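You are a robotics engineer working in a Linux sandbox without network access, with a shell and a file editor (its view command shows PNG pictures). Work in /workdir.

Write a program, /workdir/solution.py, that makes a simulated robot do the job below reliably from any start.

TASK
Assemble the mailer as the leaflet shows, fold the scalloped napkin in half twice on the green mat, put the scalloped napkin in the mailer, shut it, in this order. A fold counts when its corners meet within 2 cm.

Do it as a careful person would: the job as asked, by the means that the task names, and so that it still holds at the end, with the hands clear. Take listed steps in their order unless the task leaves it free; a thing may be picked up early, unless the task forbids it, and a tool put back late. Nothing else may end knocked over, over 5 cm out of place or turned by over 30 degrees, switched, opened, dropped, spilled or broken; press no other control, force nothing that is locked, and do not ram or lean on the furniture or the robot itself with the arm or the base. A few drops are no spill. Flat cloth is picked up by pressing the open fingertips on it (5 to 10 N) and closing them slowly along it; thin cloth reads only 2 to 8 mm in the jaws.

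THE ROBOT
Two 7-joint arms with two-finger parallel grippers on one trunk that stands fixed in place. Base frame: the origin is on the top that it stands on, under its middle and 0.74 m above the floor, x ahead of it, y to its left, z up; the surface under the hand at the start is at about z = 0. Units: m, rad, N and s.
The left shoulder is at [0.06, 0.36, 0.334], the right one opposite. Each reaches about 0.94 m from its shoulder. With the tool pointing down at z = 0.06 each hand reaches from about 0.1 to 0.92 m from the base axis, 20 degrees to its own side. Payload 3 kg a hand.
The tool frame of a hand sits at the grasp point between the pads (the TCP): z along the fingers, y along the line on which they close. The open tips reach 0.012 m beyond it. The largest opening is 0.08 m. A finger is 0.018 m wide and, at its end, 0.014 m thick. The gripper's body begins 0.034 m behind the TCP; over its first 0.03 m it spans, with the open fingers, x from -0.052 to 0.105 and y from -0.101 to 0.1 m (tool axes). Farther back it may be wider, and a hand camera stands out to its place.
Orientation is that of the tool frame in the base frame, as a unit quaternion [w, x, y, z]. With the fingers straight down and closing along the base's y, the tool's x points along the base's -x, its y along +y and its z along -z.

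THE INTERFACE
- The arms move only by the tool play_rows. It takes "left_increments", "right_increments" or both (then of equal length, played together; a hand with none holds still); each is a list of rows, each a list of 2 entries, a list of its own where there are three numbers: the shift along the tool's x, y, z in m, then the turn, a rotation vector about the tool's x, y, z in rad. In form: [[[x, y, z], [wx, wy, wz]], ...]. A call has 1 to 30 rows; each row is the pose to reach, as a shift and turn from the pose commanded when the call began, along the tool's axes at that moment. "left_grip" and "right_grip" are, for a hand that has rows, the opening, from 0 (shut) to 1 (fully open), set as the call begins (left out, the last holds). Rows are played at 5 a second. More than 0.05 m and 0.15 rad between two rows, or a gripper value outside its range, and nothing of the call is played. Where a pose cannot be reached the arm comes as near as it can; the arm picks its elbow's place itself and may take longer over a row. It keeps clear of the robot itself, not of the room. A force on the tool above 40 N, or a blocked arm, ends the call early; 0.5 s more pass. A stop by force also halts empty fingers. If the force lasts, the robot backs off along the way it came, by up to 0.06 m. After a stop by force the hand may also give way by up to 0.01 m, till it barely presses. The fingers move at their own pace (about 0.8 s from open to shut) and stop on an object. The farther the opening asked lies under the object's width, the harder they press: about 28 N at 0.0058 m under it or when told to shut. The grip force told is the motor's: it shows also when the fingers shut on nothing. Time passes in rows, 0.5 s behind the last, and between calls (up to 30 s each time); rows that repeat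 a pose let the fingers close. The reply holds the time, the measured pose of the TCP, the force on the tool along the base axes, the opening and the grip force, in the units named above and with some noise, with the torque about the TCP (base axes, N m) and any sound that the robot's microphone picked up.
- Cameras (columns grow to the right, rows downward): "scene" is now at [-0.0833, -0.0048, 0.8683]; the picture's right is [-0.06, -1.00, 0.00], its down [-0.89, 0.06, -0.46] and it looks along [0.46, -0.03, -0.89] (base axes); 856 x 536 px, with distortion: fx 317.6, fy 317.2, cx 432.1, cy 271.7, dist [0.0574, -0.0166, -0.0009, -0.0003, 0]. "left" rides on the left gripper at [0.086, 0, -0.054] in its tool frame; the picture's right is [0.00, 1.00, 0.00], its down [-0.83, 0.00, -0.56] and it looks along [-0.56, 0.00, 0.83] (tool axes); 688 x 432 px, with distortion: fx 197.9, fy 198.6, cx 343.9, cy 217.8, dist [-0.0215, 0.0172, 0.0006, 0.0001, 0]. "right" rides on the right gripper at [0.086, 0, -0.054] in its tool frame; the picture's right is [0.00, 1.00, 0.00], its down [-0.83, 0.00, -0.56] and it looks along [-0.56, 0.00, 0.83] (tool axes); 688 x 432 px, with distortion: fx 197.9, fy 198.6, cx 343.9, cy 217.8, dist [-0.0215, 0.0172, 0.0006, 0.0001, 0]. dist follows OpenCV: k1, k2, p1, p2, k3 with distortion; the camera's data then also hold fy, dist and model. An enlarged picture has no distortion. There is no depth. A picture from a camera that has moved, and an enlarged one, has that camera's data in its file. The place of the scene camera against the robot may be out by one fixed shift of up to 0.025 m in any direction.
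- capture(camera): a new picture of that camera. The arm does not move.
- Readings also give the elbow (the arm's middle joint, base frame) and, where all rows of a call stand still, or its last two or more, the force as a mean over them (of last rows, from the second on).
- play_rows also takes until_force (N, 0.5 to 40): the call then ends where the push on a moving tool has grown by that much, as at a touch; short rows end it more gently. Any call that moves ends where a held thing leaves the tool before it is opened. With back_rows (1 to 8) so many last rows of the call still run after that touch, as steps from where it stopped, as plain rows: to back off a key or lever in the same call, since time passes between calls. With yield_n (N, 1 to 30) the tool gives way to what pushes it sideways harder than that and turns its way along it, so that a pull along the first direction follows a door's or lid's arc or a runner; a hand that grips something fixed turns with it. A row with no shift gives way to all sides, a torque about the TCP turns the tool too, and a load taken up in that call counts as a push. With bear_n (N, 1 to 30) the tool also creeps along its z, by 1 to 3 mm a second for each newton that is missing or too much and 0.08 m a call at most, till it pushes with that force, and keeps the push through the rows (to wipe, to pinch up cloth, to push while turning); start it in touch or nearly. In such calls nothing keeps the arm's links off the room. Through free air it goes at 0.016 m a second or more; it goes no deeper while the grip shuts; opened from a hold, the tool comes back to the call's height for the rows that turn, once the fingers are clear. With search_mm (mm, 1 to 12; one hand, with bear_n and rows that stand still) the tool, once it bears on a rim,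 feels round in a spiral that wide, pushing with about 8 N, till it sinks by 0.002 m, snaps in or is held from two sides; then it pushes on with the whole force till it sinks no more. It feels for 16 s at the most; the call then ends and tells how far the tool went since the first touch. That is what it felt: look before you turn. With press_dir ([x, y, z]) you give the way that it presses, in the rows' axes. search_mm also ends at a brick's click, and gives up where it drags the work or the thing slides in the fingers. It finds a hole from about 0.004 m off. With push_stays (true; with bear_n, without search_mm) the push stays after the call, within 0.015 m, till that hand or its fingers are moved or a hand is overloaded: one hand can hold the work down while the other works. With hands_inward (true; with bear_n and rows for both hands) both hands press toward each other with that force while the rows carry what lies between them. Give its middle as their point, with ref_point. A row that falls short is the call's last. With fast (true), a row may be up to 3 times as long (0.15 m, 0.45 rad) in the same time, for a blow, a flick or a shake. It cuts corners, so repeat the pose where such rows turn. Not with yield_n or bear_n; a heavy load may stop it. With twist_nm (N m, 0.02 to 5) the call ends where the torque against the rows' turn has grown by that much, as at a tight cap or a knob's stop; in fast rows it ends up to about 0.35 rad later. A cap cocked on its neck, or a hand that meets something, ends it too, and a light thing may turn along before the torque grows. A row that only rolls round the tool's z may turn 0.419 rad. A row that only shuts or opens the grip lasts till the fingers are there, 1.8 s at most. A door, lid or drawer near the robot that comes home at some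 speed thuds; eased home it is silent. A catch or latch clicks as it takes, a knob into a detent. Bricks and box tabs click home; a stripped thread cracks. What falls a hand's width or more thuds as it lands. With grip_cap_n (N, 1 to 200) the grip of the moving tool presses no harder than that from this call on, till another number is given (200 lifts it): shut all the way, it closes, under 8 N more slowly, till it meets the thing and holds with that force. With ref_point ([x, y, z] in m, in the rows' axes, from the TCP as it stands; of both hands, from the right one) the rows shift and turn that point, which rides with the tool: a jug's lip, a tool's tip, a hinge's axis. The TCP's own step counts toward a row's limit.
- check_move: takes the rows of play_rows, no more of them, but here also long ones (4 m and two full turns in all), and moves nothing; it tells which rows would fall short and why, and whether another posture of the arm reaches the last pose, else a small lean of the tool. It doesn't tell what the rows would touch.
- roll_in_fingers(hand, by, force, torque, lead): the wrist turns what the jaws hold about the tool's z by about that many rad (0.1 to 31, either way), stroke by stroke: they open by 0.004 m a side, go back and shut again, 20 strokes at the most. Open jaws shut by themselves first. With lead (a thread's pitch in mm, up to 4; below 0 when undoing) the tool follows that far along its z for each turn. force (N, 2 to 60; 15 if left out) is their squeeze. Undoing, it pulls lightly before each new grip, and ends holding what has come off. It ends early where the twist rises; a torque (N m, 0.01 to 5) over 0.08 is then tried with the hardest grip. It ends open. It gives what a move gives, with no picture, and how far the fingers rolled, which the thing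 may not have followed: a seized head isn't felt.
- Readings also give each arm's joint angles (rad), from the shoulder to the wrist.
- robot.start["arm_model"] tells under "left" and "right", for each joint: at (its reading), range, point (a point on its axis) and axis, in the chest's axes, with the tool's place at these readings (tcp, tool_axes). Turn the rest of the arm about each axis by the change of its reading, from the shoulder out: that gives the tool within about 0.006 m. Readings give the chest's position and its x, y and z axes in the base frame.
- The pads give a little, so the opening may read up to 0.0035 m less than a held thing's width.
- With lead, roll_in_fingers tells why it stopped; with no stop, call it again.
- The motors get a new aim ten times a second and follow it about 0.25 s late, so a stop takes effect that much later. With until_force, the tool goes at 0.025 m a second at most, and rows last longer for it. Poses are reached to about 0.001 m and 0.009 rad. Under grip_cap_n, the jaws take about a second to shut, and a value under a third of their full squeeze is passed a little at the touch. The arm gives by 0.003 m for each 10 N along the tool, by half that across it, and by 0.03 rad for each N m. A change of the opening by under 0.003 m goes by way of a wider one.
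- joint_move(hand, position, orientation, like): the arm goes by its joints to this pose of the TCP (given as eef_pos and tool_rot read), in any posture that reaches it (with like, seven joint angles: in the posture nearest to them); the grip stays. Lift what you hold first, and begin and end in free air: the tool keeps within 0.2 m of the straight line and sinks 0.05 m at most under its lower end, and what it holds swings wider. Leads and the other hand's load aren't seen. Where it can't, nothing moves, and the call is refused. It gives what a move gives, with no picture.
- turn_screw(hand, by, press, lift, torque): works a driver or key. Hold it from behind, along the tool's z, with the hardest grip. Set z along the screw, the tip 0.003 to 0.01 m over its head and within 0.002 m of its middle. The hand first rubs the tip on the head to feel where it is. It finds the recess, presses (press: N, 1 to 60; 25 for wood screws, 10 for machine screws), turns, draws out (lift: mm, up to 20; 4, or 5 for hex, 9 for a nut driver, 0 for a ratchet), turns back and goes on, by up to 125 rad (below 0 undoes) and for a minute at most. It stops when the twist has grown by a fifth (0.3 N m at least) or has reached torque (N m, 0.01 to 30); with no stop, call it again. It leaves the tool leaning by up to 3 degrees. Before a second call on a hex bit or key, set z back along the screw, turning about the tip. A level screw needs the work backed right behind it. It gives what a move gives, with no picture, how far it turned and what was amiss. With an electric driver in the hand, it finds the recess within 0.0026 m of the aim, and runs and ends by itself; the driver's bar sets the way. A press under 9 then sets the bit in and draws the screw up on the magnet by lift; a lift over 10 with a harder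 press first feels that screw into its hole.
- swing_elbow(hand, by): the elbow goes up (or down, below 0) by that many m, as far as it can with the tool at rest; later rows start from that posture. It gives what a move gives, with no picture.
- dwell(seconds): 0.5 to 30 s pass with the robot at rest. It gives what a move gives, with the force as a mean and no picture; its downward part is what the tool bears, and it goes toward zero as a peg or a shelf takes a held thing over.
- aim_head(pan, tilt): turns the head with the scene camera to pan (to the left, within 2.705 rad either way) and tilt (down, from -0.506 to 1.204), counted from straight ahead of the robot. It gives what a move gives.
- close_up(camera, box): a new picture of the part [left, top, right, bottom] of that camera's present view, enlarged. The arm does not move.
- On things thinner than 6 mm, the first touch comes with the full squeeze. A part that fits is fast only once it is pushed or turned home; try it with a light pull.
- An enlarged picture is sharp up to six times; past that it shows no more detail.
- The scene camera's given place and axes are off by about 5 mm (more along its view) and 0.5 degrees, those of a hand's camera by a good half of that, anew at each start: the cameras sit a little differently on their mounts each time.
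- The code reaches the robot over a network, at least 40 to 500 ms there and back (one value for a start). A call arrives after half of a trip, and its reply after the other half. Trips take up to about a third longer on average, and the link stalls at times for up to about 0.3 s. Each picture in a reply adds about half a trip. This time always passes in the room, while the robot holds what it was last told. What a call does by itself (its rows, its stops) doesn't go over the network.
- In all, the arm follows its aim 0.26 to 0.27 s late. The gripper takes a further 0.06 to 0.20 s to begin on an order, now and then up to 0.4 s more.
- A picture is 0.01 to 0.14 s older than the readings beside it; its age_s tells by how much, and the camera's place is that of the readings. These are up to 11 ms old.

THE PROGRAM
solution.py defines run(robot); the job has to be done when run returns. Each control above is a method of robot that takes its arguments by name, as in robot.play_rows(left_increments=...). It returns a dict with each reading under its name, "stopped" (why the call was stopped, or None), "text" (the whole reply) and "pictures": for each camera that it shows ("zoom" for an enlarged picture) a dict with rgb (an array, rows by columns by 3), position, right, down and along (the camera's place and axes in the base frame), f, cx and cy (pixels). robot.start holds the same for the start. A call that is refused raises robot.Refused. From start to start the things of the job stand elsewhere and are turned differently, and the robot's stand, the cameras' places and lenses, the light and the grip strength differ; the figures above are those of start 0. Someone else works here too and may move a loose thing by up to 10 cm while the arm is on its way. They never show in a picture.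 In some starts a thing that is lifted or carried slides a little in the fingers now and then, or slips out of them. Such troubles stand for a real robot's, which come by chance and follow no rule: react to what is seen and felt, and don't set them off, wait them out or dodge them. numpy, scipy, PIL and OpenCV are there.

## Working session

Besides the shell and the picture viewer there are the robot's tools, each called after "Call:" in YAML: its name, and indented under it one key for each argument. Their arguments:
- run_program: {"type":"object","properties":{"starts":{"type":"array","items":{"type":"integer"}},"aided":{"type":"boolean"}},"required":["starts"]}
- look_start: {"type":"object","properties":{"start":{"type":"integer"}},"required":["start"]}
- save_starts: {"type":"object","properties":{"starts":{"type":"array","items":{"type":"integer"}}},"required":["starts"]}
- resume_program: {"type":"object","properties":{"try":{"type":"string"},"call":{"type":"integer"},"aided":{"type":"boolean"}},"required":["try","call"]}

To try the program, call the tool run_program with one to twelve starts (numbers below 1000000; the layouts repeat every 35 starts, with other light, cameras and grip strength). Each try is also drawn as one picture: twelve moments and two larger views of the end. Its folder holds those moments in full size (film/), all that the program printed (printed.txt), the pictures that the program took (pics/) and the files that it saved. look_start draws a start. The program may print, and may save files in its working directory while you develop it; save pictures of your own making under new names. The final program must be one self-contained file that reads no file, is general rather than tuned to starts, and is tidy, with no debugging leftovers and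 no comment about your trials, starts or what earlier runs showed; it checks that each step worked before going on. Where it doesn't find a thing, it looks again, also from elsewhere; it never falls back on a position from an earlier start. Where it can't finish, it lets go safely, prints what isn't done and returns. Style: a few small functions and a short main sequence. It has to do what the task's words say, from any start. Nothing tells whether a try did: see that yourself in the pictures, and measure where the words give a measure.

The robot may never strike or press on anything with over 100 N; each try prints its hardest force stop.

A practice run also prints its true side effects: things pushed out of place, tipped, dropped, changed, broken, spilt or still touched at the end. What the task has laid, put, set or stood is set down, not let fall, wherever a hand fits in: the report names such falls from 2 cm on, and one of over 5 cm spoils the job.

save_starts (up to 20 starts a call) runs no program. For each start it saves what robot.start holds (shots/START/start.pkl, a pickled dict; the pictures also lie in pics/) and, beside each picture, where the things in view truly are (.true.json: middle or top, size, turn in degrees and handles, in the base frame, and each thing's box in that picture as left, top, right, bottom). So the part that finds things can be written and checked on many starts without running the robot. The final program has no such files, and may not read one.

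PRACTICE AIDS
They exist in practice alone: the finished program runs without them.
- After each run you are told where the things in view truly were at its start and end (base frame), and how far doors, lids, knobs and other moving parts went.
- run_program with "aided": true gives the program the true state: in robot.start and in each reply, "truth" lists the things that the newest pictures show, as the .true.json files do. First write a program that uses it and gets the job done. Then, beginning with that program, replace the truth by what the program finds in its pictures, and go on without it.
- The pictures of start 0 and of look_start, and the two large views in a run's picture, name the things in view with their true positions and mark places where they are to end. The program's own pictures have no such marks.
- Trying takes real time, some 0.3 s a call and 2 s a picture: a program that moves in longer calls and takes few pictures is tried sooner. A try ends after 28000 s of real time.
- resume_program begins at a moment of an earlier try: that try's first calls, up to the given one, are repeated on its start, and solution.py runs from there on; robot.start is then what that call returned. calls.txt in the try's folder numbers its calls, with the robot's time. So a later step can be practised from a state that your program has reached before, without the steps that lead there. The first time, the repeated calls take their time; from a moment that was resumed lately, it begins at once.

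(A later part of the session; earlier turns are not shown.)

View /tmp/a.png

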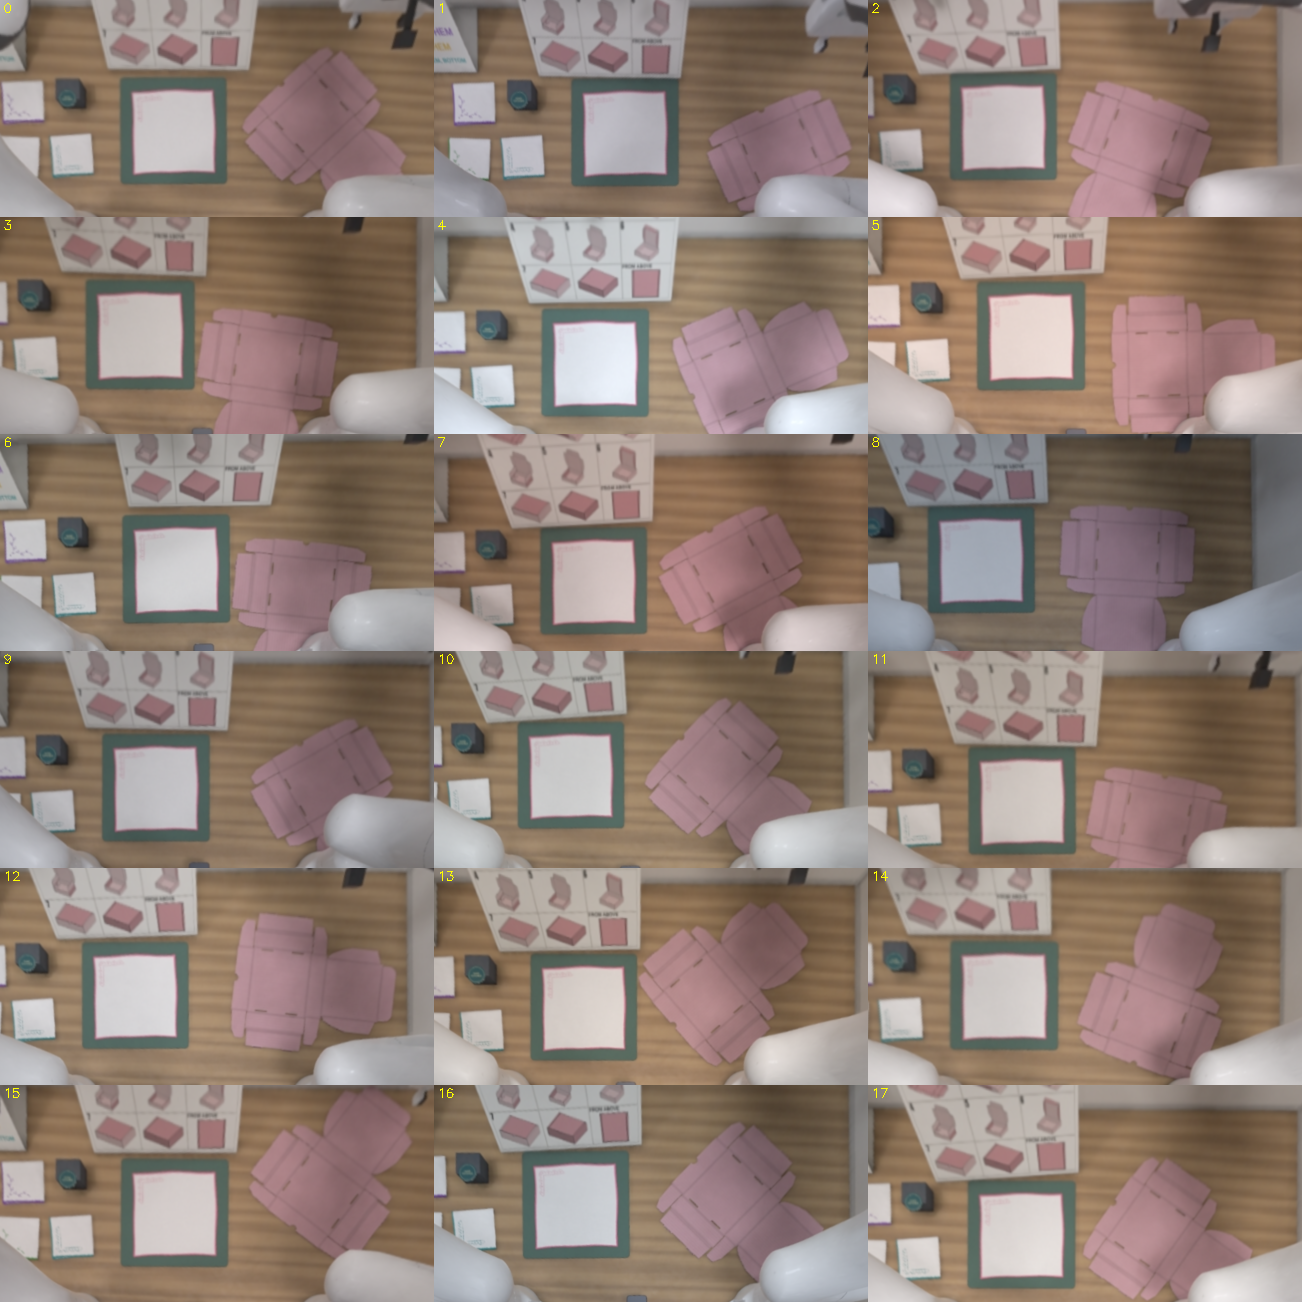

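```bash
cd /workdir; wc -l src/*.py dev/*.py; cat src/core.py
```

```text
   350 src/box.py
    66 src/card.py
   203 src/core.py
   146 src/main.py
    83 src/napkin.py
   387 src/plan.py
   302 src/see.py
   121 dev/aid.py
    97 dev/aid_old.py
   312 dev/box_ok_051.py
    11 dev/c1.py
    29 dev/e1.py
    26 dev/e2.py
    20 dev/e3.py
    35 dev/e4.py
    23 dev/e5.py
    22 dev/e6.py
    40 dev/e7.py
    20 dev/e8.py
     8 dev/ed.py
    64 dev/explore.py
    10 dev/f1.py
     8 dev/f2.py
     8 dev/f3.py
    24 dev/f4.py
    11 dev/f5.py
    22 dev/f6.py
     9 dev/f7.py
     7 dev/f8.py
    19 dev/g1.py
    40 dev/gait_ok.py
    18 dev/geo.py
   104 dev/lib.py
    19 dev/m.py
   105 dev/mock.py
    25 dev/n1.py
   101 dev/n10.py
    27 dev/n2.py
    37 dev/n3.py
    58 dev/n4.py
    28 dev/n5.py
    64 dev/n6.py
    55 dev/n7.py
    82 dev/n8.py
    76 dev/n9.py
   104 dev/place.py
    14 dev/t.py
    29 dev/ve.py
    34 dev/vl.py
  3503 total
import cv2
import numpy as np
from scipy.linalg import block_diag
from scipy.spatial.transform import Rotation

HANDS = ('left', 'right')
UP, ACROSS = np.array([0., 0., 1.]), np.array([1., 0., 0.])
TIP = 0.0124          # finger ends beyond the TCP
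HALF = 0.0085         # half the width of a finger
THICK = 0.0133        # thickness of a finger end
CARD = 0.003
GIVE = np.array([0.00015, 0.00015, 0.0003])     # how far an arm yields to a newton


class Failed(Exception):
    """A step that could not be completed."""


# ---------------------------------------------------------------- geometry

def vec(*values):
    return np.array(values, float)


def sin(degrees):
    return np.sin(np.radians(degrees))


def cos(degrees):
    return np.cos(np.radians(degrees))


def wrap(degrees):
    return (degrees + 180) % 360 - 180


def heading(v):
    return np.degrees(np.arctan2(v[1], v[0]))


def shift(x=0., y=0., z=0.):
    pose = np.eye(4)
    pose[:3, 3] = x, y, z
    return pose


def spin(axis, degrees, about=(0, 0, 0)):
    pose = np.eye(4)
    pose[:3, :3] = Rotation.from_rotvec(np.radians(degrees) * vec(*axis)).as_matrix()
    pose[:3, 3] = about - pose[:3, :3] @ about
    return pose


def flat(x, y, yaw):
    return shift(x, y) @ spin(UP, yaw)


def apply(pose, points):
    return np.asarray(points, float) @ pose[:3, :3].T + pose[:3, 3]


def tool(at, facing, lean=0., toward=0., point=(0, 0, 0), nod=0.):
    """Pose of a hand that has `point` (tool axes, from between the finger ends) at `at`.

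    `facing` is the direction of its camera side; the wrist leans by `nod` that way and by `lean` to `toward`.
    """
    turn = spin((-sin(toward), cos(toward), 0), lean) @ spin(UP, facing) @ spin((0, 1, 0), nod)
    return shift(*at) @ turn @ np.diag([1., -1, -1, 1]) @ shift(-point[0], -point[1], -point[2] - TIP)


def mirror(pose, side):
    """The same hand pose for the other side of the y axis, when `side` is -1."""
    return np.diag([side, 1, 1, 1.]) @ pose @ np.diag([1, side, 1, 1.])


def between(a, b, t):
    pose = np.eye(4)
    turn = Rotation.from_matrix(a[:3, :3].T @ b[:3, :3]).as_rotvec()
    pose[:3, :3] = a[:3, :3] @ Rotation.from_rotvec(turn * t).as_matrix()
    pose[:3, 3] = a[:3, 3] + t * (b[:3, 3] - a[:3, 3])
    return pose


def gap(a, b):
    turn = Rotation.from_matrix(a[:3, :3].T @ b[:3, :3]).magnitude()
    return np.linalg.norm(a[:3, 3] - b[:3, 3]), turn


# ---------------------------------------------------------------- moving the arms

class Rig:
    """The robot, with the pose that each hand was last told to take."""

    def __init__(self, robot):
        self.robot = robot
        self.now = robot.start
        self.aim = {hand: self.pose(hand) for hand in HANDS}
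        self.swing = {'left': 0., 'right': 0.}
        self.box, self.folds = None, dict.fromkeys(PANELS, 0.)
        self.holder, self.clicked, self.packed, self.keep_off = None, set(), False, 0.

    def call(self, control, **arguments):
        try:
            reply = getattr(self.robot, control)(**arguments)
        except self.robot.Refused as refusal:
            raise Failed('%s was refused: %s' % (control, refusal))
        if 'left_eef_pos' in reply:
            self.now = reply
        return reply

    def pose(self, hand):
        w, x, y, z = self.now[hand + '_tool_rot']
        pose = shift(*self.now[hand + '_eef_pos'])
        pose[:3, :3] = Rotation.from_quat([x, y, z, w]).as_matrix()
        return pose

    def force(self, hand):
        return vec(*self.now[hand + '_ft_force'])

    def width(self, hand):
        return self.now[hand + '_gripper_width']

    def heard(self, sound):
        return any(line.startswith('heard') and sound in line for line in self.now['text'].splitlines())

    def move(self, paths, speed=0.2, rate=0.7, rest=0, grip=None, folding=(), **options):
        """Lead the hands through their lists of poses together.

        `grip` maps hands to openings, `folding` creases to the angles that the move leaves them at.
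        """
        self.folds.update(folding)
        paths = {hand: [self.aim[hand]] + list(path) for hand, path in paths.items()}
        rows = {hand: [] for hand in paths}
        for i in range(max(map(len, paths.values())) - 1):
            legs = {hand: (path[min(i, len(path) - 1)], path[min(i + 1, len(path) - 1)])
                    for hand, path in paths.items()}
            seconds = max(max(far / speed, turn / rate) for far, turn in (gap(*leg) for leg in legs.values()))
            count = max(1, int(np.ceil(5 * seconds - 0.01)))
            for hand, leg in legs.items():
                rows[hand] += [between(*leg, k / count) for k in range(1, count + 1)]
        rows = {hand: poses + poses[-1:] * rest for hand, poses in rows.items()}
        for first in range(0, max(map(len, rows.values())), 30):
            self.play({hand: poses[first:first + 30] for hand, poses in rows.items()}, grip or {}, options)
            grip = None

    def play(self, rows, grip, options, again=1):
        """Play up to 30 rows; after a jolt that has passed, the hands go on to where they were meant to."""
        arguments = dict(options)
        for hand, poses in rows.items():
            steps = [np.linalg.inv(self.aim[hand]) @ pose for pose in poses]
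            arguments[hand + '_increments'] = [
                [step[:3, 3].tolist(), Rotation.from_matrix(step[:3, :3]).as_rotvec().tolist()] for step in steps]
            if hand in grip:
                arguments[hand + '_grip'] = float(np.clip(grip[hand] / 0.08, 0, 1))
        stopped = self.call('play_rows', **arguments)['stopped']
        if not stopped:
            self.aim.update({hand: self.pose(hand) if 'bear_n' in options else poses[-1]
                             for hand, poses in rows.items()})
            return
        count = len(next(iter(rows.values())))
        meant = {hand: rows.get(hand, [self.aim[hand]] * count) for hand in HANDS}
        self.aim = {hand: self.pose(hand) for hand in HANDS}
        if not again:
            raise Failed('a move was stopped: %s' % stopped)
        row = int(np.argmin([sum(np.dot(gap(self.aim[hand], meant[hand][i]), (1, 0.1)) for hand in rows)
                             for i in range(count)]))
        back = max(gap(self.aim[hand], meant[hand][row])[0] for hand in HANDS)
        steps = np.linspace(0, 1, int(back / 0.006) + 3)[1:]
        self.play({hand: [between(self.aim[hand], meant[hand][row], t) for t in steps] for hand in HANDS}, {}, {}, 0)
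        self.play({hand: poses[row:] for hand, poses in rows.items()}, grip, options, 0)

    def settle(self, hand):
        """Take the aim of a hand at rest from its readings, which clears what has crept in."""
        self.aim[hand] = shift(*-GIVE * self.force(hand)) @ self.pose(hand)

    def swing_to(self, hand, goal):
        """Go by the joints to the posture `goal`, or lead the hand along that way if the robot sees none."""
        poses = self.arms[hand].forward(np.linspace(self.now[hand + '_joint angles'], goal, 8)[1:])[0]
        turn = np.roll(Rotation.from_matrix(poses[-1, :3, :3]).as_quat(), 1)
        try:
            reply = self.call('joint_move', hand=hand, position=poses[-1, :3, 3].tolist(), orientation=turn.tolist(),
                              like=goal.tolist())
        except Failed:
            return self.go(hand, *poses, speed=0.15, rate=0.6)
        self.aim[hand] = self.pose(hand)
        if reply['stopped']:
            raise Failed('a move was stopped: %s' % reply['stopped'])

    def go(self, hand, *poses, grip=None, **options):
        self.move({hand: poses}, grip=None if grip is None else {hand: grip}, **options)

    def set_grip(self, hand, opening, rest=4):
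        self.go(hand, self.aim[hand], grip=opening, rest=rest)

    def grasp(self, hand, what):
        self.set_grip(hand, 0)
        if not 0.001 < self.width(hand) < 0.008:
            raise Failed('the %s hand did not get hold of %s' % (hand, what))

    def press(self, hand, touching, newtons):
        """From just above, come down to the pose `touching` and keep a push there."""
        self.go(hand, shift(z=0.004) @ touching, speed=0.08)
        self.go(hand, shift(z=-0.0005 * newtons) @ touching, speed=0.01, rest=1)
```

```bash
cd /workdir; cat src/card.py src/plan.py
```

```text
# ---------------------------------------------------------------- the mailer
# Mailer frame: origin on the table under the middle of the base, x to its right, y to its lid.

WALL_Y = 0.0865       # front and back creases
WALL = 0.0475         # height of the front wall
LID_REACH = 0.2575    # from the back crease to the edge of the tuck


def both_halves(half):
    return half + [(-x, y) for x, y in half[::-1]]


def card_panels():
    """Panel name: parent, a point of its crease, the way it runs from there, flat outline."""
    panels = {
        'base': (None, (0, 0), (1, 0), both_halves([(.098, -.0865), (.098, .0865)])),
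        'front': ('base', (0, -.0865), (0, -1), both_halves([(.095, -.0865), (.095, -.134), (.0105, -.134),
                                                            (.0074, -.1266), (.001, -.1235)])[::-1]),
        'back': ('base', (0, .0865), (0, 1), both_halves([(.095, .0865), (.095, .1346)])),
        'lid': ('back', (0, .1346), (0, 1), both_halves([(.087, .1346), (.087, .3043)])),
        'tuck': ('lid', (0, .3043), (0, 1), both_halves([(.082, .3043), (.082, .322), (.079, .333),
                                                        (.071, .341), (.06, .344)]))}
    ear = [(.095, .0885), (.173, .0895), (.177, .094), (.177, .116), (.152, .128), (.095, .132)]
    sided = {
        'front ear': ('front', .095, [(x, -y) for x, y in ear]),
        'back ear': ('back', .095, ear),
        'outer': ('base', .098, [(.098, -.0865), (.1463, -.0865), (.1463, .0865), (.098, .0865)]),
        'top': ('outer', .1463, [(.1463, -.083), (.153, -.083), (.153, .083), (.1463, .083)]),
        'inner': ('top', .153, [(.153, -.083), (.1985, -.0805), (.1985, -.062), (.2015, -.06), (.2015, -.032),
                                (.1985, -.03), (.1985, .03), (.2015, .032), (.2015, .06), (.1985, .062),
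                                (.1985, .0805), (.153, .083)]),
        'wing': ('lid', .087, [(.087, .135), (.096, .139), (.1085, .157), (.1197, .185), (.1255, .208),
                               (.1255, .283), (.087, .296)])}
    for side in (1, -1):
        for name, (parent, crease, outline) in sided.items():
            panels[name, side] = (parent if parent in panels else (parent, side), (side * crease, 0), (side, 0),
                                  [(side * x, y) for x, y in outline])
    return panels


PANELS = card_panels()


def panel_poses(box, folds):
    """Where each panel has been taken from its flat place, with the creases at the angles `folds`."""
    poses = {None: box}
    for name, (parent, crease, way, _) in PANELS.items():
        poses[name] = poses[parent] @ spin((way[1], -way[0], 0), folds.get(name, 0), (*crease, CARD / 2))
    return poses


def card_points(box, folds, above=-1.):
    """Points spread over the card, leaving out those lower than `above`."""
    points = []
    for name, pose in panel_poses(box, folds).items():
        if name:
            rim = np.array(PANELS[name][3])
            rim = np.concatenate([np.linspace(a, b, int(np.linalg.norm(b - a) / 0.03) + 1, endpoint=False)
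                                  for a, b in zip(rim, np.roll(rim, -1, 0))])
            spread = np.concatenate([rim, (rim[::2] + rim.mean(0)) / 2, [rim.mean(0)]])
            points.append(apply(pose, np.c_[spread, np.full(len(spread), CARD / 2)]))
    points = np.concatenate(points)
    points = points[points[:, 2] > above]
    return points[np.unique(np.round(points / 0.012), axis=0, return_index=True)[1]]


# ---------------------------------------------------------------- reach and clearance

BACK_WALL, SIDE_WALL = 0.38, 0.83     # from the middle of the mat
MAT = 0.158                           # half its size
CLEAR, AMPLE = 0.03, 0.04             # room to spare that will do, and past which more is no better
GRIPS = [('left', -1), ('right', 1), ('left', 1), ('right', -1)]     # hand and end of the front wall
STRETCHED = 0.467                     # elbow angle of an arm at its full length


class Arm:
    """Kinematics of one arm, for many postures at once."""

    def __init__(self, start, hand):
        model, chest = start['arm_model'][hand], vec(*start['chest position'])
        self.side = 1 if hand == 'left' else -1
        self.zero = vec(*model['at'])
        self.low, self.high = np.transpose(model['range'])
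        self.points = model['point'] + chest
        self.axes = model['axis'] / np.linalg.norm(model['axis'], axis=1, keepdims=True)
        self.tool = shift(*(model['tcp'] + chest))
        self.tool[:3, :3] = Rotation.from_matrix(np.transpose(model['tool_axes'])).as_matrix()
        self.inward = -self.side * np.sign(self.forward(np.array([[0, 0, 0, 1.5, 0, 1.5, 0]]))[2][5, 0, 1])

    def forward(self, q):
        """Tool poses, and a point and the direction of every joint axis."""
        pose, points, axes = np.tile(np.eye(4), (len(q), 1, 1)), [], []
        for point, axis, angle in zip(self.points, self.axes, (q - self.zero).T):
            points.append(pose[:, :3] @ np.r_[point, 1])
            axes.append(pose[:, :3, :3] @ axis)
            joint = np.tile(np.eye(4), (len(q), 1, 1))
            joint[:, :3, :3] = Rotation.from_rotvec(np.outer(angle, axis)).as_matrix()
            joint[:, :3, 3] = point - joint[:, :3, :3] @ point
            pose = pose @ joint
        return pose @ self.tool, np.array(points), np.array(axes)

    def solve(self, q, goals, rounds=4, swing=None):
        """Postures near `q` that reach the goals, and by how much they miss them.

        `swing` asks for an elbow that far out of the upright plane through shoulder and wrist.
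        """
        low, high = self.low + 0.02, self.high - 0.02
        for left in range(rounds, -1, -1):
            pose, points, axes = self.forward(q)
            turn = Rotation.from_matrix(goals[:, :3, :3] @ pose[:, :3, :3].transpose(0, 2, 1)).as_rotvec()
            error = np.c_[goals[:, :3, 3] - pose[:, :3, 3], 0.3 * turn]
            if not left:
                return q, np.linalg.norm(error, axis=1)
            slope = np.concatenate([np.cross(axes, pose[:, :3, 3] - points), 0.3 * axes], 2).transpose(1, 2, 0)
            eased = (slope * np.clip(np.minimum(q - low, high - q) / 0.3, 0.02, 1)[:, None]).transpose(0, 2, 1)
            inverse = eased @ np.linalg.inv(slope @ eased + 1e-4 * np.eye(6))
            drift = 0.3 * (np.maximum(0, 0.5 - q + low) - np.maximum(0, 0.5 - high + q))
            if swing is not None:
                out = np.cross(UP, points[5] - points[0]) * self.side
                out /= np.linalg.norm(out, axis=1, keepdims=True)
                lever = (np.cross(axes[:3], points[3] - points[:3]) * out).sum(2).T
                drift[:, :3] += 10 * lever * (swing - ((points[3] - points[0]) * out).sum(1))[:, None]
            step = (inverse @ error[..., None] + (left > 2) * (np.eye(7) - inverse @ slope) @ drift[..., None])[..., 0]
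            q = np.clip(q + step / np.maximum(1, abs(step).max(1, keepdims=True) / 0.3), low, high)

    def reach(self, goals, swing=0.):
        """Elbow-up postures for the goals, found afresh."""
        wrist = goals[:, :3, 3] - 0.2 * goals[:, :3, 2] - self.points[0]
        q = np.tile([0, 0.3, 0, 2.2, 0, 0.64, 0], (len(goals), 1))
        q[:, 0] = np.arctan2(wrist[:, 1], wrist[:, 0]) * np.sign(self.axes[0, 2])
        pose, _, axes = self.forward(q)
        roll = np.radians(facing_of(goals) - facing_of(pose)) * np.sign(axes[6, :, 2])
        middle = (self.low[6] + self.high[6]) / 2
        q[:, 6] = (roll - middle + np.pi) % (2 * np.pi) - np.pi + middle
        return self.solve(np.clip(q, self.low + 0.05, self.high - 0.05), goals, 14, swing)[0]

    def balls(self, q):
        """The arm as balls (x, y, z, radius): 4 column, 4 upper arm, 13 forearm, 15 hand, 2 fingers."""
        pose, p, a = self.forward(q)
        bulge = p[5] + 0.075 * self.inward * a[5]

        def hand(x, y, z):
            return pose[:, :3] @ (x, y, z, 1)
        links = [(p[0] - 0.22 * UP, p[0], .085, 4), (p[1], p[2], .075, 4),
                 (p[3] - .055 * a[3], p[3] + .055 * a[3], .065, 2), (bulge + .4 * (p[3] - p[5]), bulge, .05, 3),
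                 (p[3], p[4], .065, 6), (p[5] - .03 * a[5], p[5] + .03 * a[5], .06, 2),
                 (hand(0, 0, -.25), hand(0, 0, -.12), .052, 4), (hand(.085, 0, -.068),) * 2 + (.022, 1),
                 (hand(-.02, -.075, -.061), hand(-.02, .075, -.061), .027, 5),
                 (hand(.01, -.075, -.061), hand(.01, .075, -.061), .027, 5),
                 (hand(0, -.04, 0), hand(0, .04, 0), .012, 2)]
        return np.stack([np.c_[start + t * (end - start), np.full(len(q), radius)]
                         for start, end, radius, count in links for t in np.linspace(0, 1, count)], 1)


def facing_of(poses):
    """Direction of the camera side of hands, as it would be if they stood upright."""
    x, z = poses[..., :3, 0], poses[..., :3, 2]
    x = x - x[..., 2:] * (z - UP) / (z[..., 2:] - 1)
    return np.degrees(np.arctan2(x[..., 1], x[..., 0]))


def as_balls(points):
    return np.concatenate([points, np.zeros(points.shape[:-1] + (1,))], -1)


def seen_from(places, balls):
    return np.concatenate([(balls[..., :3] - places[:, None, :3, 3]) @ places[:, :3, :3], balls[..., 3:]], -1)


def apart(a, b):
    """Least gap between two sets of balls, for each of many cases."""
    centres = a[..., :, None, :3].astype('f4') - b[..., None, :, :3].astype('f4')
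    gaps = np.sqrt(np.einsum('...i,...i', centres, centres)) - a[..., :, None, 3] - b[..., None, :, 3]
    return gaps.min((-1, -2), initial=1.)


def room_gap(rig, balls):
    x, y, z, radius = np.moveaxis(balls, -1, 0)
    front, end = rig.leaflet
    leaflet = np.linalg.norm(np.maximum(0, [0.93 * (front + 0.4 * z - x), end - y, z - 0.265]), axis=0) + 0.01
    return (np.min([rig.mat[0] + BACK_WALL - x, y - rig.mat[1] + SIDE_WALL - 0.015, leaflet], 0) - radius).min(-1)


def arm_gap(rig, hand, q):
    """How much an arm in the postures `q` has to spare, and its balls."""
    arm = rig.arms[hand]
    balls = arm.balls(q)
    pole = np.hypot(balls[:, 8:, 0] + 0.05, balls[:, 8:, 1]) - balls[:, 8:, 3] - 0.02
    bend = q[:, 3] - STRETCHED
    return np.min([0.4 * np.minimum(q - arm.low, arm.high - q).min(1) - 0.01, 0.09 * bend * abs(bend) + 0.014,
                   apart(balls[:, 19:], balls[:, :5]), room_gap(rig, balls[:, 8:]), pole.min(1)], 0), balls


def posture(rig, hand):
    return np.array([rig.now[hand + '_joint angles']])


def other(hand):
    return HANDS[hand == 'left']


def raised(arm, q, pose, heights=(0.07, 0.12, 0.18, 0.25, 0.32)):
    """Postures with the hand lifted from `pose` to each of the heights."""
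    found = []
    for height in heights:
        q = arm.solve(q, (shift(z=max(0., height - pose[2, 3])) @ pose)[None], 6)[0]
        found.append(q[0])
    return found


def best_route(rig, hand, goal):
    """Postures on the way up, across and down to `goal` that keep clear of things; and the room to spare."""
    arm, start = rig.arms[hand], posture(rig, hand)
    end = arm.reach(goal[None], rig.swing[hand])
    ups, downs = raised(arm, start, rig.aim[hand]), raised(arm, end, goal)
    middles = np.array([(up + down) / 2 for up in ups for down in downs])
    poses = arm.forward(middles)[0]
    detours = [arm.solve(middles, shift(*by) @ poses, 6, rig.swing[hand])[0]
               for by in ((0, 0, .1), (.12, 0, 0), (-.12, 0, 0), (0, .12, 0), (0, -.12, 0))]
    routes = np.array([(start[0], ups[i // len(downs)], middle, downs[i % len(downs)], end[0])
                       for some in [middles] + detours for i, middle in enumerate(some)])
    card = as_balls(card_points(rig.box, rig.folds, 0.02))
    neighbour = rig.arms[other(hand)].balls(posture(rig, other(hand)))[0]
    spare, walls, tips = np.ones(len(routes)), np.ones(len(routes)), []
    for leg, count in enumerate((2, 8, 8, 3)):
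        for t in np.linspace(0, 1, count + 1)[:-1] + 0.5 / count:
            room, balls = arm_gap(rig, hand, (1 - t) * routes[:, leg] + t * routes[:, leg + 1])
            near = apart(balls[:, 8:] if leg in (1, 2) else balls[:, 8:-12], card) + 0.01
            low = balls[:, -12:, 2].min(1) - 0.02 if leg in (1, 2) else room
            spare = np.min([spare, room, near, low, apart(balls[:, 8:], neighbour) + 0.01], 0)
            walls = np.minimum(walls, room_gap(rig, balls[:, 8:]) + 0.01 * (leg == 0))
            tips.append(balls[:, -1, :3])
    effort = np.linalg.norm(np.diff(tips, axis=0), axis=2).sum(0) + 0.2 * (np.arange(len(routes)) >= len(middles))
    best = np.argmin(effort + 30 * np.maximum(0, CLEAR - spare) + 100 * np.maximum(0, 0.01 - walls))
    if walls[best] < 0 or spare[best] < -0.04:
        raise Failed('the %s hand has no clear way' % hand)
    return routes[best, [1, 3] if best < len(middles) else [1, 2, 3]], spare[best]


def travel(rig, hand, goal, grip=None):
    if isinstance(rig, Rehearsal):
        return rig.jump(hand, goal)
    far, turn = gap(shift(z=goal[2, 3] - rig.aim[hand][2, 3]) @ rig.aim[hand], goal)
    if far < 0.03 and turn < 0.2:
        return rig.go(hand, shift(z=max(0., rig.aim[hand][2, 3] - goal[2, 3])) @ goal, goal, grip=grip, speed=0.12)
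    postures, rig.spare = best_route(rig, hand, goal)
    rise = max(0., rig.arms[hand].forward(postures)[0][0, 2, 3] - rig.aim[hand][2, 3])
    if rise > 0.01 or grip is not None and abs(grip - rig.width(hand)) > 0.005:
        rig.go(hand, shift(z=rise) @ rig.aim[hand], grip=grip)
    for q in postures[1:]:
        rig.swing_to(hand, q)
    rig.go(hand, goal, grip=grip)


class Rehearsal(Rig):
    """Stands in for the robot and notes the poses that a step asks for, in the mailer's frame."""

    def __init__(self, rig):
        self.box, self.folds, self.packed = np.eye(4), dict(rig.folds), rig.packed
        self.aim, self.moments, self.holder, self.clicked = {}, [], None, set()
        self.margin = 0.

    def call(self, control, **arguments):
        pass

    def settle(self, hand):
        pass

    def width(self, hand):
        return CARD

    def force(self, hand):
        return np.zeros(3)

    def heard(self, sound):
        return True

    def jump(self, hand, goal):
        self.aim[hand] = goal
        self.moments.append((hand, goal, True, dict(self.folds)))

    def move(self, paths, folding=(), **options):
        before = dict(self.folds)
        if 'bear_n' in options:     # the robot does not steer its elbows in such calls
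            self.margin = 0.008
        for hand, path in paths.items():
            for part, pose in enumerate(path, 1):
                for name in folding:
                    self.folds[name] = np.interp(part, (0, len(path)), (before.get(name, 0), folding[name]))
                far, turn = gap(pose, [moment[1] for moment in self.moments if moment[0] == hand][-1])
                if far > 0.04 or turn > 0.3:
                    self.moments.append((hand, pose, False, dict(self.folds)))
            self.aim[hand] = path[-1]


def card_gap(rig, places, folds):
    """How far the card stays from the mat, the room and the right arm's foot, at each of `places`."""
    points = as_balls(card_points(np.eye(4), folds) @ places[:, :3, :3].transpose(0, 2, 1) + places[:, None, :3, 3])
    x, y, z = points[..., 0], points[..., 1], points[..., 2]
    mat = np.maximum(np.maximum(abs(x - rig.mat[0]), abs(y - rig.mat[1])) - MAT - rig.keep_off, z - 0.01)
    mat = np.minimum(mat + CLEAR, 4 * mat + 0.014)
    foot = np.where(z > 0.01, np.maximum(x - 0.15, abs(y + 0.36) - 0.09) + 0.015, x + 0.1)
    return np.minimum(np.minimum(mat, foot).min(1), room_gap(rig, points) + 0.01)


def arms_gap(left, right):
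    """How much there is to spare between the arms; their forearms do not go quite where they are expected."""
    return np.min([apart(left[:, 8:], right[:, :19]) - 0.005, apart(left[:, 8:19], right[:, 19:]),
                   apart(left[:, 19:], right[:, 19:]) + 0.025], 0)


def step_gap(rig, step, places):
    """How much there is to spare when `step` is done with the mailer at each of `places`."""
    trial = Rehearsal(rig)
    step(trial)
    spare, q, balls = {'card': card_gap(rig, places, rig.folds)}, {}, {}

    def note(kind, room):
        spare[kind] = np.minimum(spare.get(kind, 1), room)
    for hand, pose, afresh, folds in trial.moments:
        arm, goals = rig.arms[hand], places @ pose
        q[hand], miss = arm.solve(arm.reach(goals, rig.swing[hand]) if afresh else q[hand], goals, 5)
        room, balls[hand] = arm_gap(rig, hand, q[hand])
        note(hand, np.where(miss > 0.004, -miss, room))
        links = np.concatenate([some[:, 8:21] for some in balls.values()], 1)
        note('lid', apart(seen_from(places, links), as_balls(card_points(np.eye(4), folds, 0.1))) + 0.01)
        if len(balls) == 2:
            note('arms', arms_gap(balls['left'], balls['right']) - trial.margin)
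    return AMPLE - np.linalg.norm(np.maximum(0, AMPLE - np.array(list(spare.values()))), axis=0)


def card_clearance(rig, paths, folds):
    """`card_gap` along paths that all begin where the mailer is; what is tight there already does not count."""
    room = np.array([card_gap(rig, path, folds) for path in paths])
    return np.maximum(room, room - min(room[0, 0] - 0.025, 0)) + 0.005


def slide_gap(rig, grip, paths):
    """How much an arm has to spare while it takes the mailer by `grip` along each of the `paths`."""
    trial = Rehearsal(rig)
    take_front_wall(trial, *grip)
    hand, arm, lid = grip[0], rig.arms[grip[0]], as_balls(card_points(np.eye(4), trial.folds, 0.1))
    q = posture(rig, hand) if grip == rig.holder else arm.reach((rig.box @ trial.held)[None], rig.swing[hand])
    q, spare = np.tile(q, (len(paths), 1)), 1
    for places in paths.swapaxes(0, 1):
        q, miss = arm.solve(q, places @ trial.held, 5)
        room, balls = arm_gap(rig, hand, q)
        spare = np.minimum(spare, np.minimum(np.where(miss > 0.004, -miss, room + 0.01),
                                             apart(seen_from(places, balls[:, 8:21]), lid) + 0.025))
    return spare


def bowed_path(start, end, bow):
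    return [shift(*4 * t * (1 - t) * vec(*bow)) @ between(start, end, t) for t in np.linspace(0, 1, 13)]


def best_place(rig, ways, yaws):
    """Which of the `ways` of doing a step has most room, and where the mailer should stand for it.

    Returns the way, the grip on the front wall that takes the mailer there (None if it may stay) and its path.
    """
    here = [step_gap(rig, way, rig.box[None])[0] for way in ways]
    rig.spare = max(here),
    if max(here) < CLEAR:
        places = np.array([flat(x, rig.mat[1] - y, yaw) for x in np.arange(0.28, 0.56, 0.03)
                           for y in np.arange(0.29, 0.58, 0.03) for yaw in yaws])
        places = places[card_gap(rig, places, rig.folds) > 0.015]
        spare = np.array([step_gap(rig, way, places) for way in ways])
        worth = spare.max(0) - [np.dot(gap(rig.box, place), (0.02, 0.004)) for place in places]
        options = [(i, share, bow) for i in np.argsort(-worth)[:20] if spare[:, i].max() > max(here) + 0.006
                   for share in (1, 0.6, 0.3)[:1 if max(here) > 0 else 3]
                   for bow in ((0, 0), (0, -.05), (.06, -.06), (-.06, -.06), (0, -.12))]
        if options:
            paths = np.array([bowed_path(rig.box, between(rig.box, places[i], share), bow) for i, share, bow in options])
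            card = card_clearance(rig, paths, {**rig.folds, 'front': 85}).min(1)
            room = np.minimum([slide_gap(rig, grip, paths) for grip in GRIPS], card)
            score = np.minimum(0.3 * np.minimum(room, AMPLE), 3 * room - 0.054) + np.array([[0.002 * (grip == rig.holder)] for grip in GRIPS]) + [
                worth[i] - 0.008 * (share < 1) - 0.02 * (1 - share) - 0.02 * np.linalg.norm(bow)
                for i, share, bow in options]
            grip, option = np.unravel_index(np.argmax(score), score.shape)
            if room[grip, option] > min(max(here), 0.02):
                rig.spare += spare[:, options[option][0]].max(), room[grip, option]
                return ways[spare[:, options[option][0]].argmax()], GRIPS[grip], list(paths[option, 1:])
    if max(here) < -0.02:
        raise Failed('there is no room for the hands')
    return ways[np.argmax(here)], None, []


def best_carry(rig, goals):
    """The grip on the flat blank, and its path, that get nearest to one of the places `goals`."""
    paths = np.array([bowed_path(rig.box, goal, bow)
                      for goal in goals for bow in ((0, 0), (0, -.05), (.05, -.03), (.1, -.03))])
    grips = edge_grips()
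    room = np.tile(card_clearance(rig, paths, rig.folds), (len(grips), 1))
    q, balls = {}, {}
    for i in range(paths.shape[1]):
        for hand, arm in rig.arms.items():
            poses = np.concatenate([paths[:, i] @ grip[hand] for grip in grips])
            q[hand], miss = arm.solve(q[hand] if i else arm.reach(poses), poses, 5)
            spare, balls[hand] = arm_gap(rig, hand, q[hand])
            off_mat = abs(poses[:, :2, 3] - rig.mat).max(1) - MAT - 0.005
            room[:, i] = np.min([room[:, i], np.where(miss > 0.004, -miss, spare), off_mat], 0)
        room[:, i] = np.minimum(room[:, i], arms_gap(balls['left'], balls['right']))
    room = np.minimum.accumulate(np.minimum(room, AMPLE), 1).reshape(len(grips), len(paths), -1)
    to_go = np.array([[min(np.dot(gap(place, goal), (1, 0.2)) for goal in goals) for place in path] for path in paths])
    worth = np.minimum(room, 10 * room - 0.22) - 0.5 * (to_go + 0.03 * (to_go > 0.001))
    grip, path, end = np.unravel_index(np.argmax(worth[..., 2:]), worth[..., 2:].shape)
    rig.spare = room[grip, path, end + 2]
    return grips[grip], list(paths[path, 1:end + 3])


def swept(rig, step):
    """The hand that begins `step`, and the room that it and the card take up till the other hand joins in."""
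    trial = Rehearsal(rig)
    step(trial)
    first, balls = trial.moments[0][0], []
    arm = rig.arms[first]
    for hand, pose, afresh, folds in trial.moments:
        if hand != first:
            break
        goal = (rig.box @ pose)[None]
        q = arm.solve(arm.reach(goal, rig.swing[hand]) if afresh else q, goal, 5)[0]
        balls += [arm.balls(q)[0, 8:], as_balls(card_points(rig.box, folds, 0.06))]
        if afresh:
            balls.append(arm.balls(arm.solve(q, shift(z=0.1) @ goal, 5)[0])[0, 8:])
    return first, np.concatenate(balls)


def stand_clear(rig, hand, balls):
    """Take a hand to a resting place, unless it is well away from `balls` already."""
    arm, y = rig.arms[hand], rig.mat[1]
    if apart(arm.balls(posture(rig, hand))[0, 8:], balls) > 0.05:
        return
    if hand == 'left':
        rests = [tool((x, y + by, z), 150) for x, by, z in ((.33, -.03, .2), (.33, .1, .2), (.38, .28, .3))]
    else:
        rests = [tool((x, max(y - by, -0.62), z), 190) for z in (.3, .42, .54) for by in (.55, .66) for x in (.42, .52, .33)]
    room, arms = arm_gap(rig, hand, arm.reach(np.array(rests), rig.swing[hand]))
    travel(rig, hand, rests[np.argmax(np.min([room + 0.025, apart(arms[:, 8:], balls), 0.065 + 0 * room], 0))])


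def go_to_view(rig, hand, target, facings):
    """Take a hand to where its camera has a good view of `target`."""
    arm, neighbour = rig.arms[hand], rig.arms[other(hand)].balls(posture(rig, other(hand)))[0]
    offsets = np.array([(x, y, z) for x in (0, .07, .14, -.07) for y in (0, .1, -.1) for z in (.22, .3, .38)])
    poses = np.array([tool(vec(*target[:2], 0) + offset, facing) for facing in facings for offset in offsets])
    q, miss = arm.solve(arm.reach(poses), poses)
    room, balls = arm_gap(rig, hand, q)
    card = as_balls(card_points(rig.box, rig.folds, 0.02))
    room = np.min([room, apart(balls[:, 8:], card), apart(balls[:, 8:], neighbour), 0.04 - 20 * miss], 0)
    travel(rig, hand, poses[np.argmax(20 * room - np.tile(np.linalg.norm(offsets, axis=1), len(facings)))])
```

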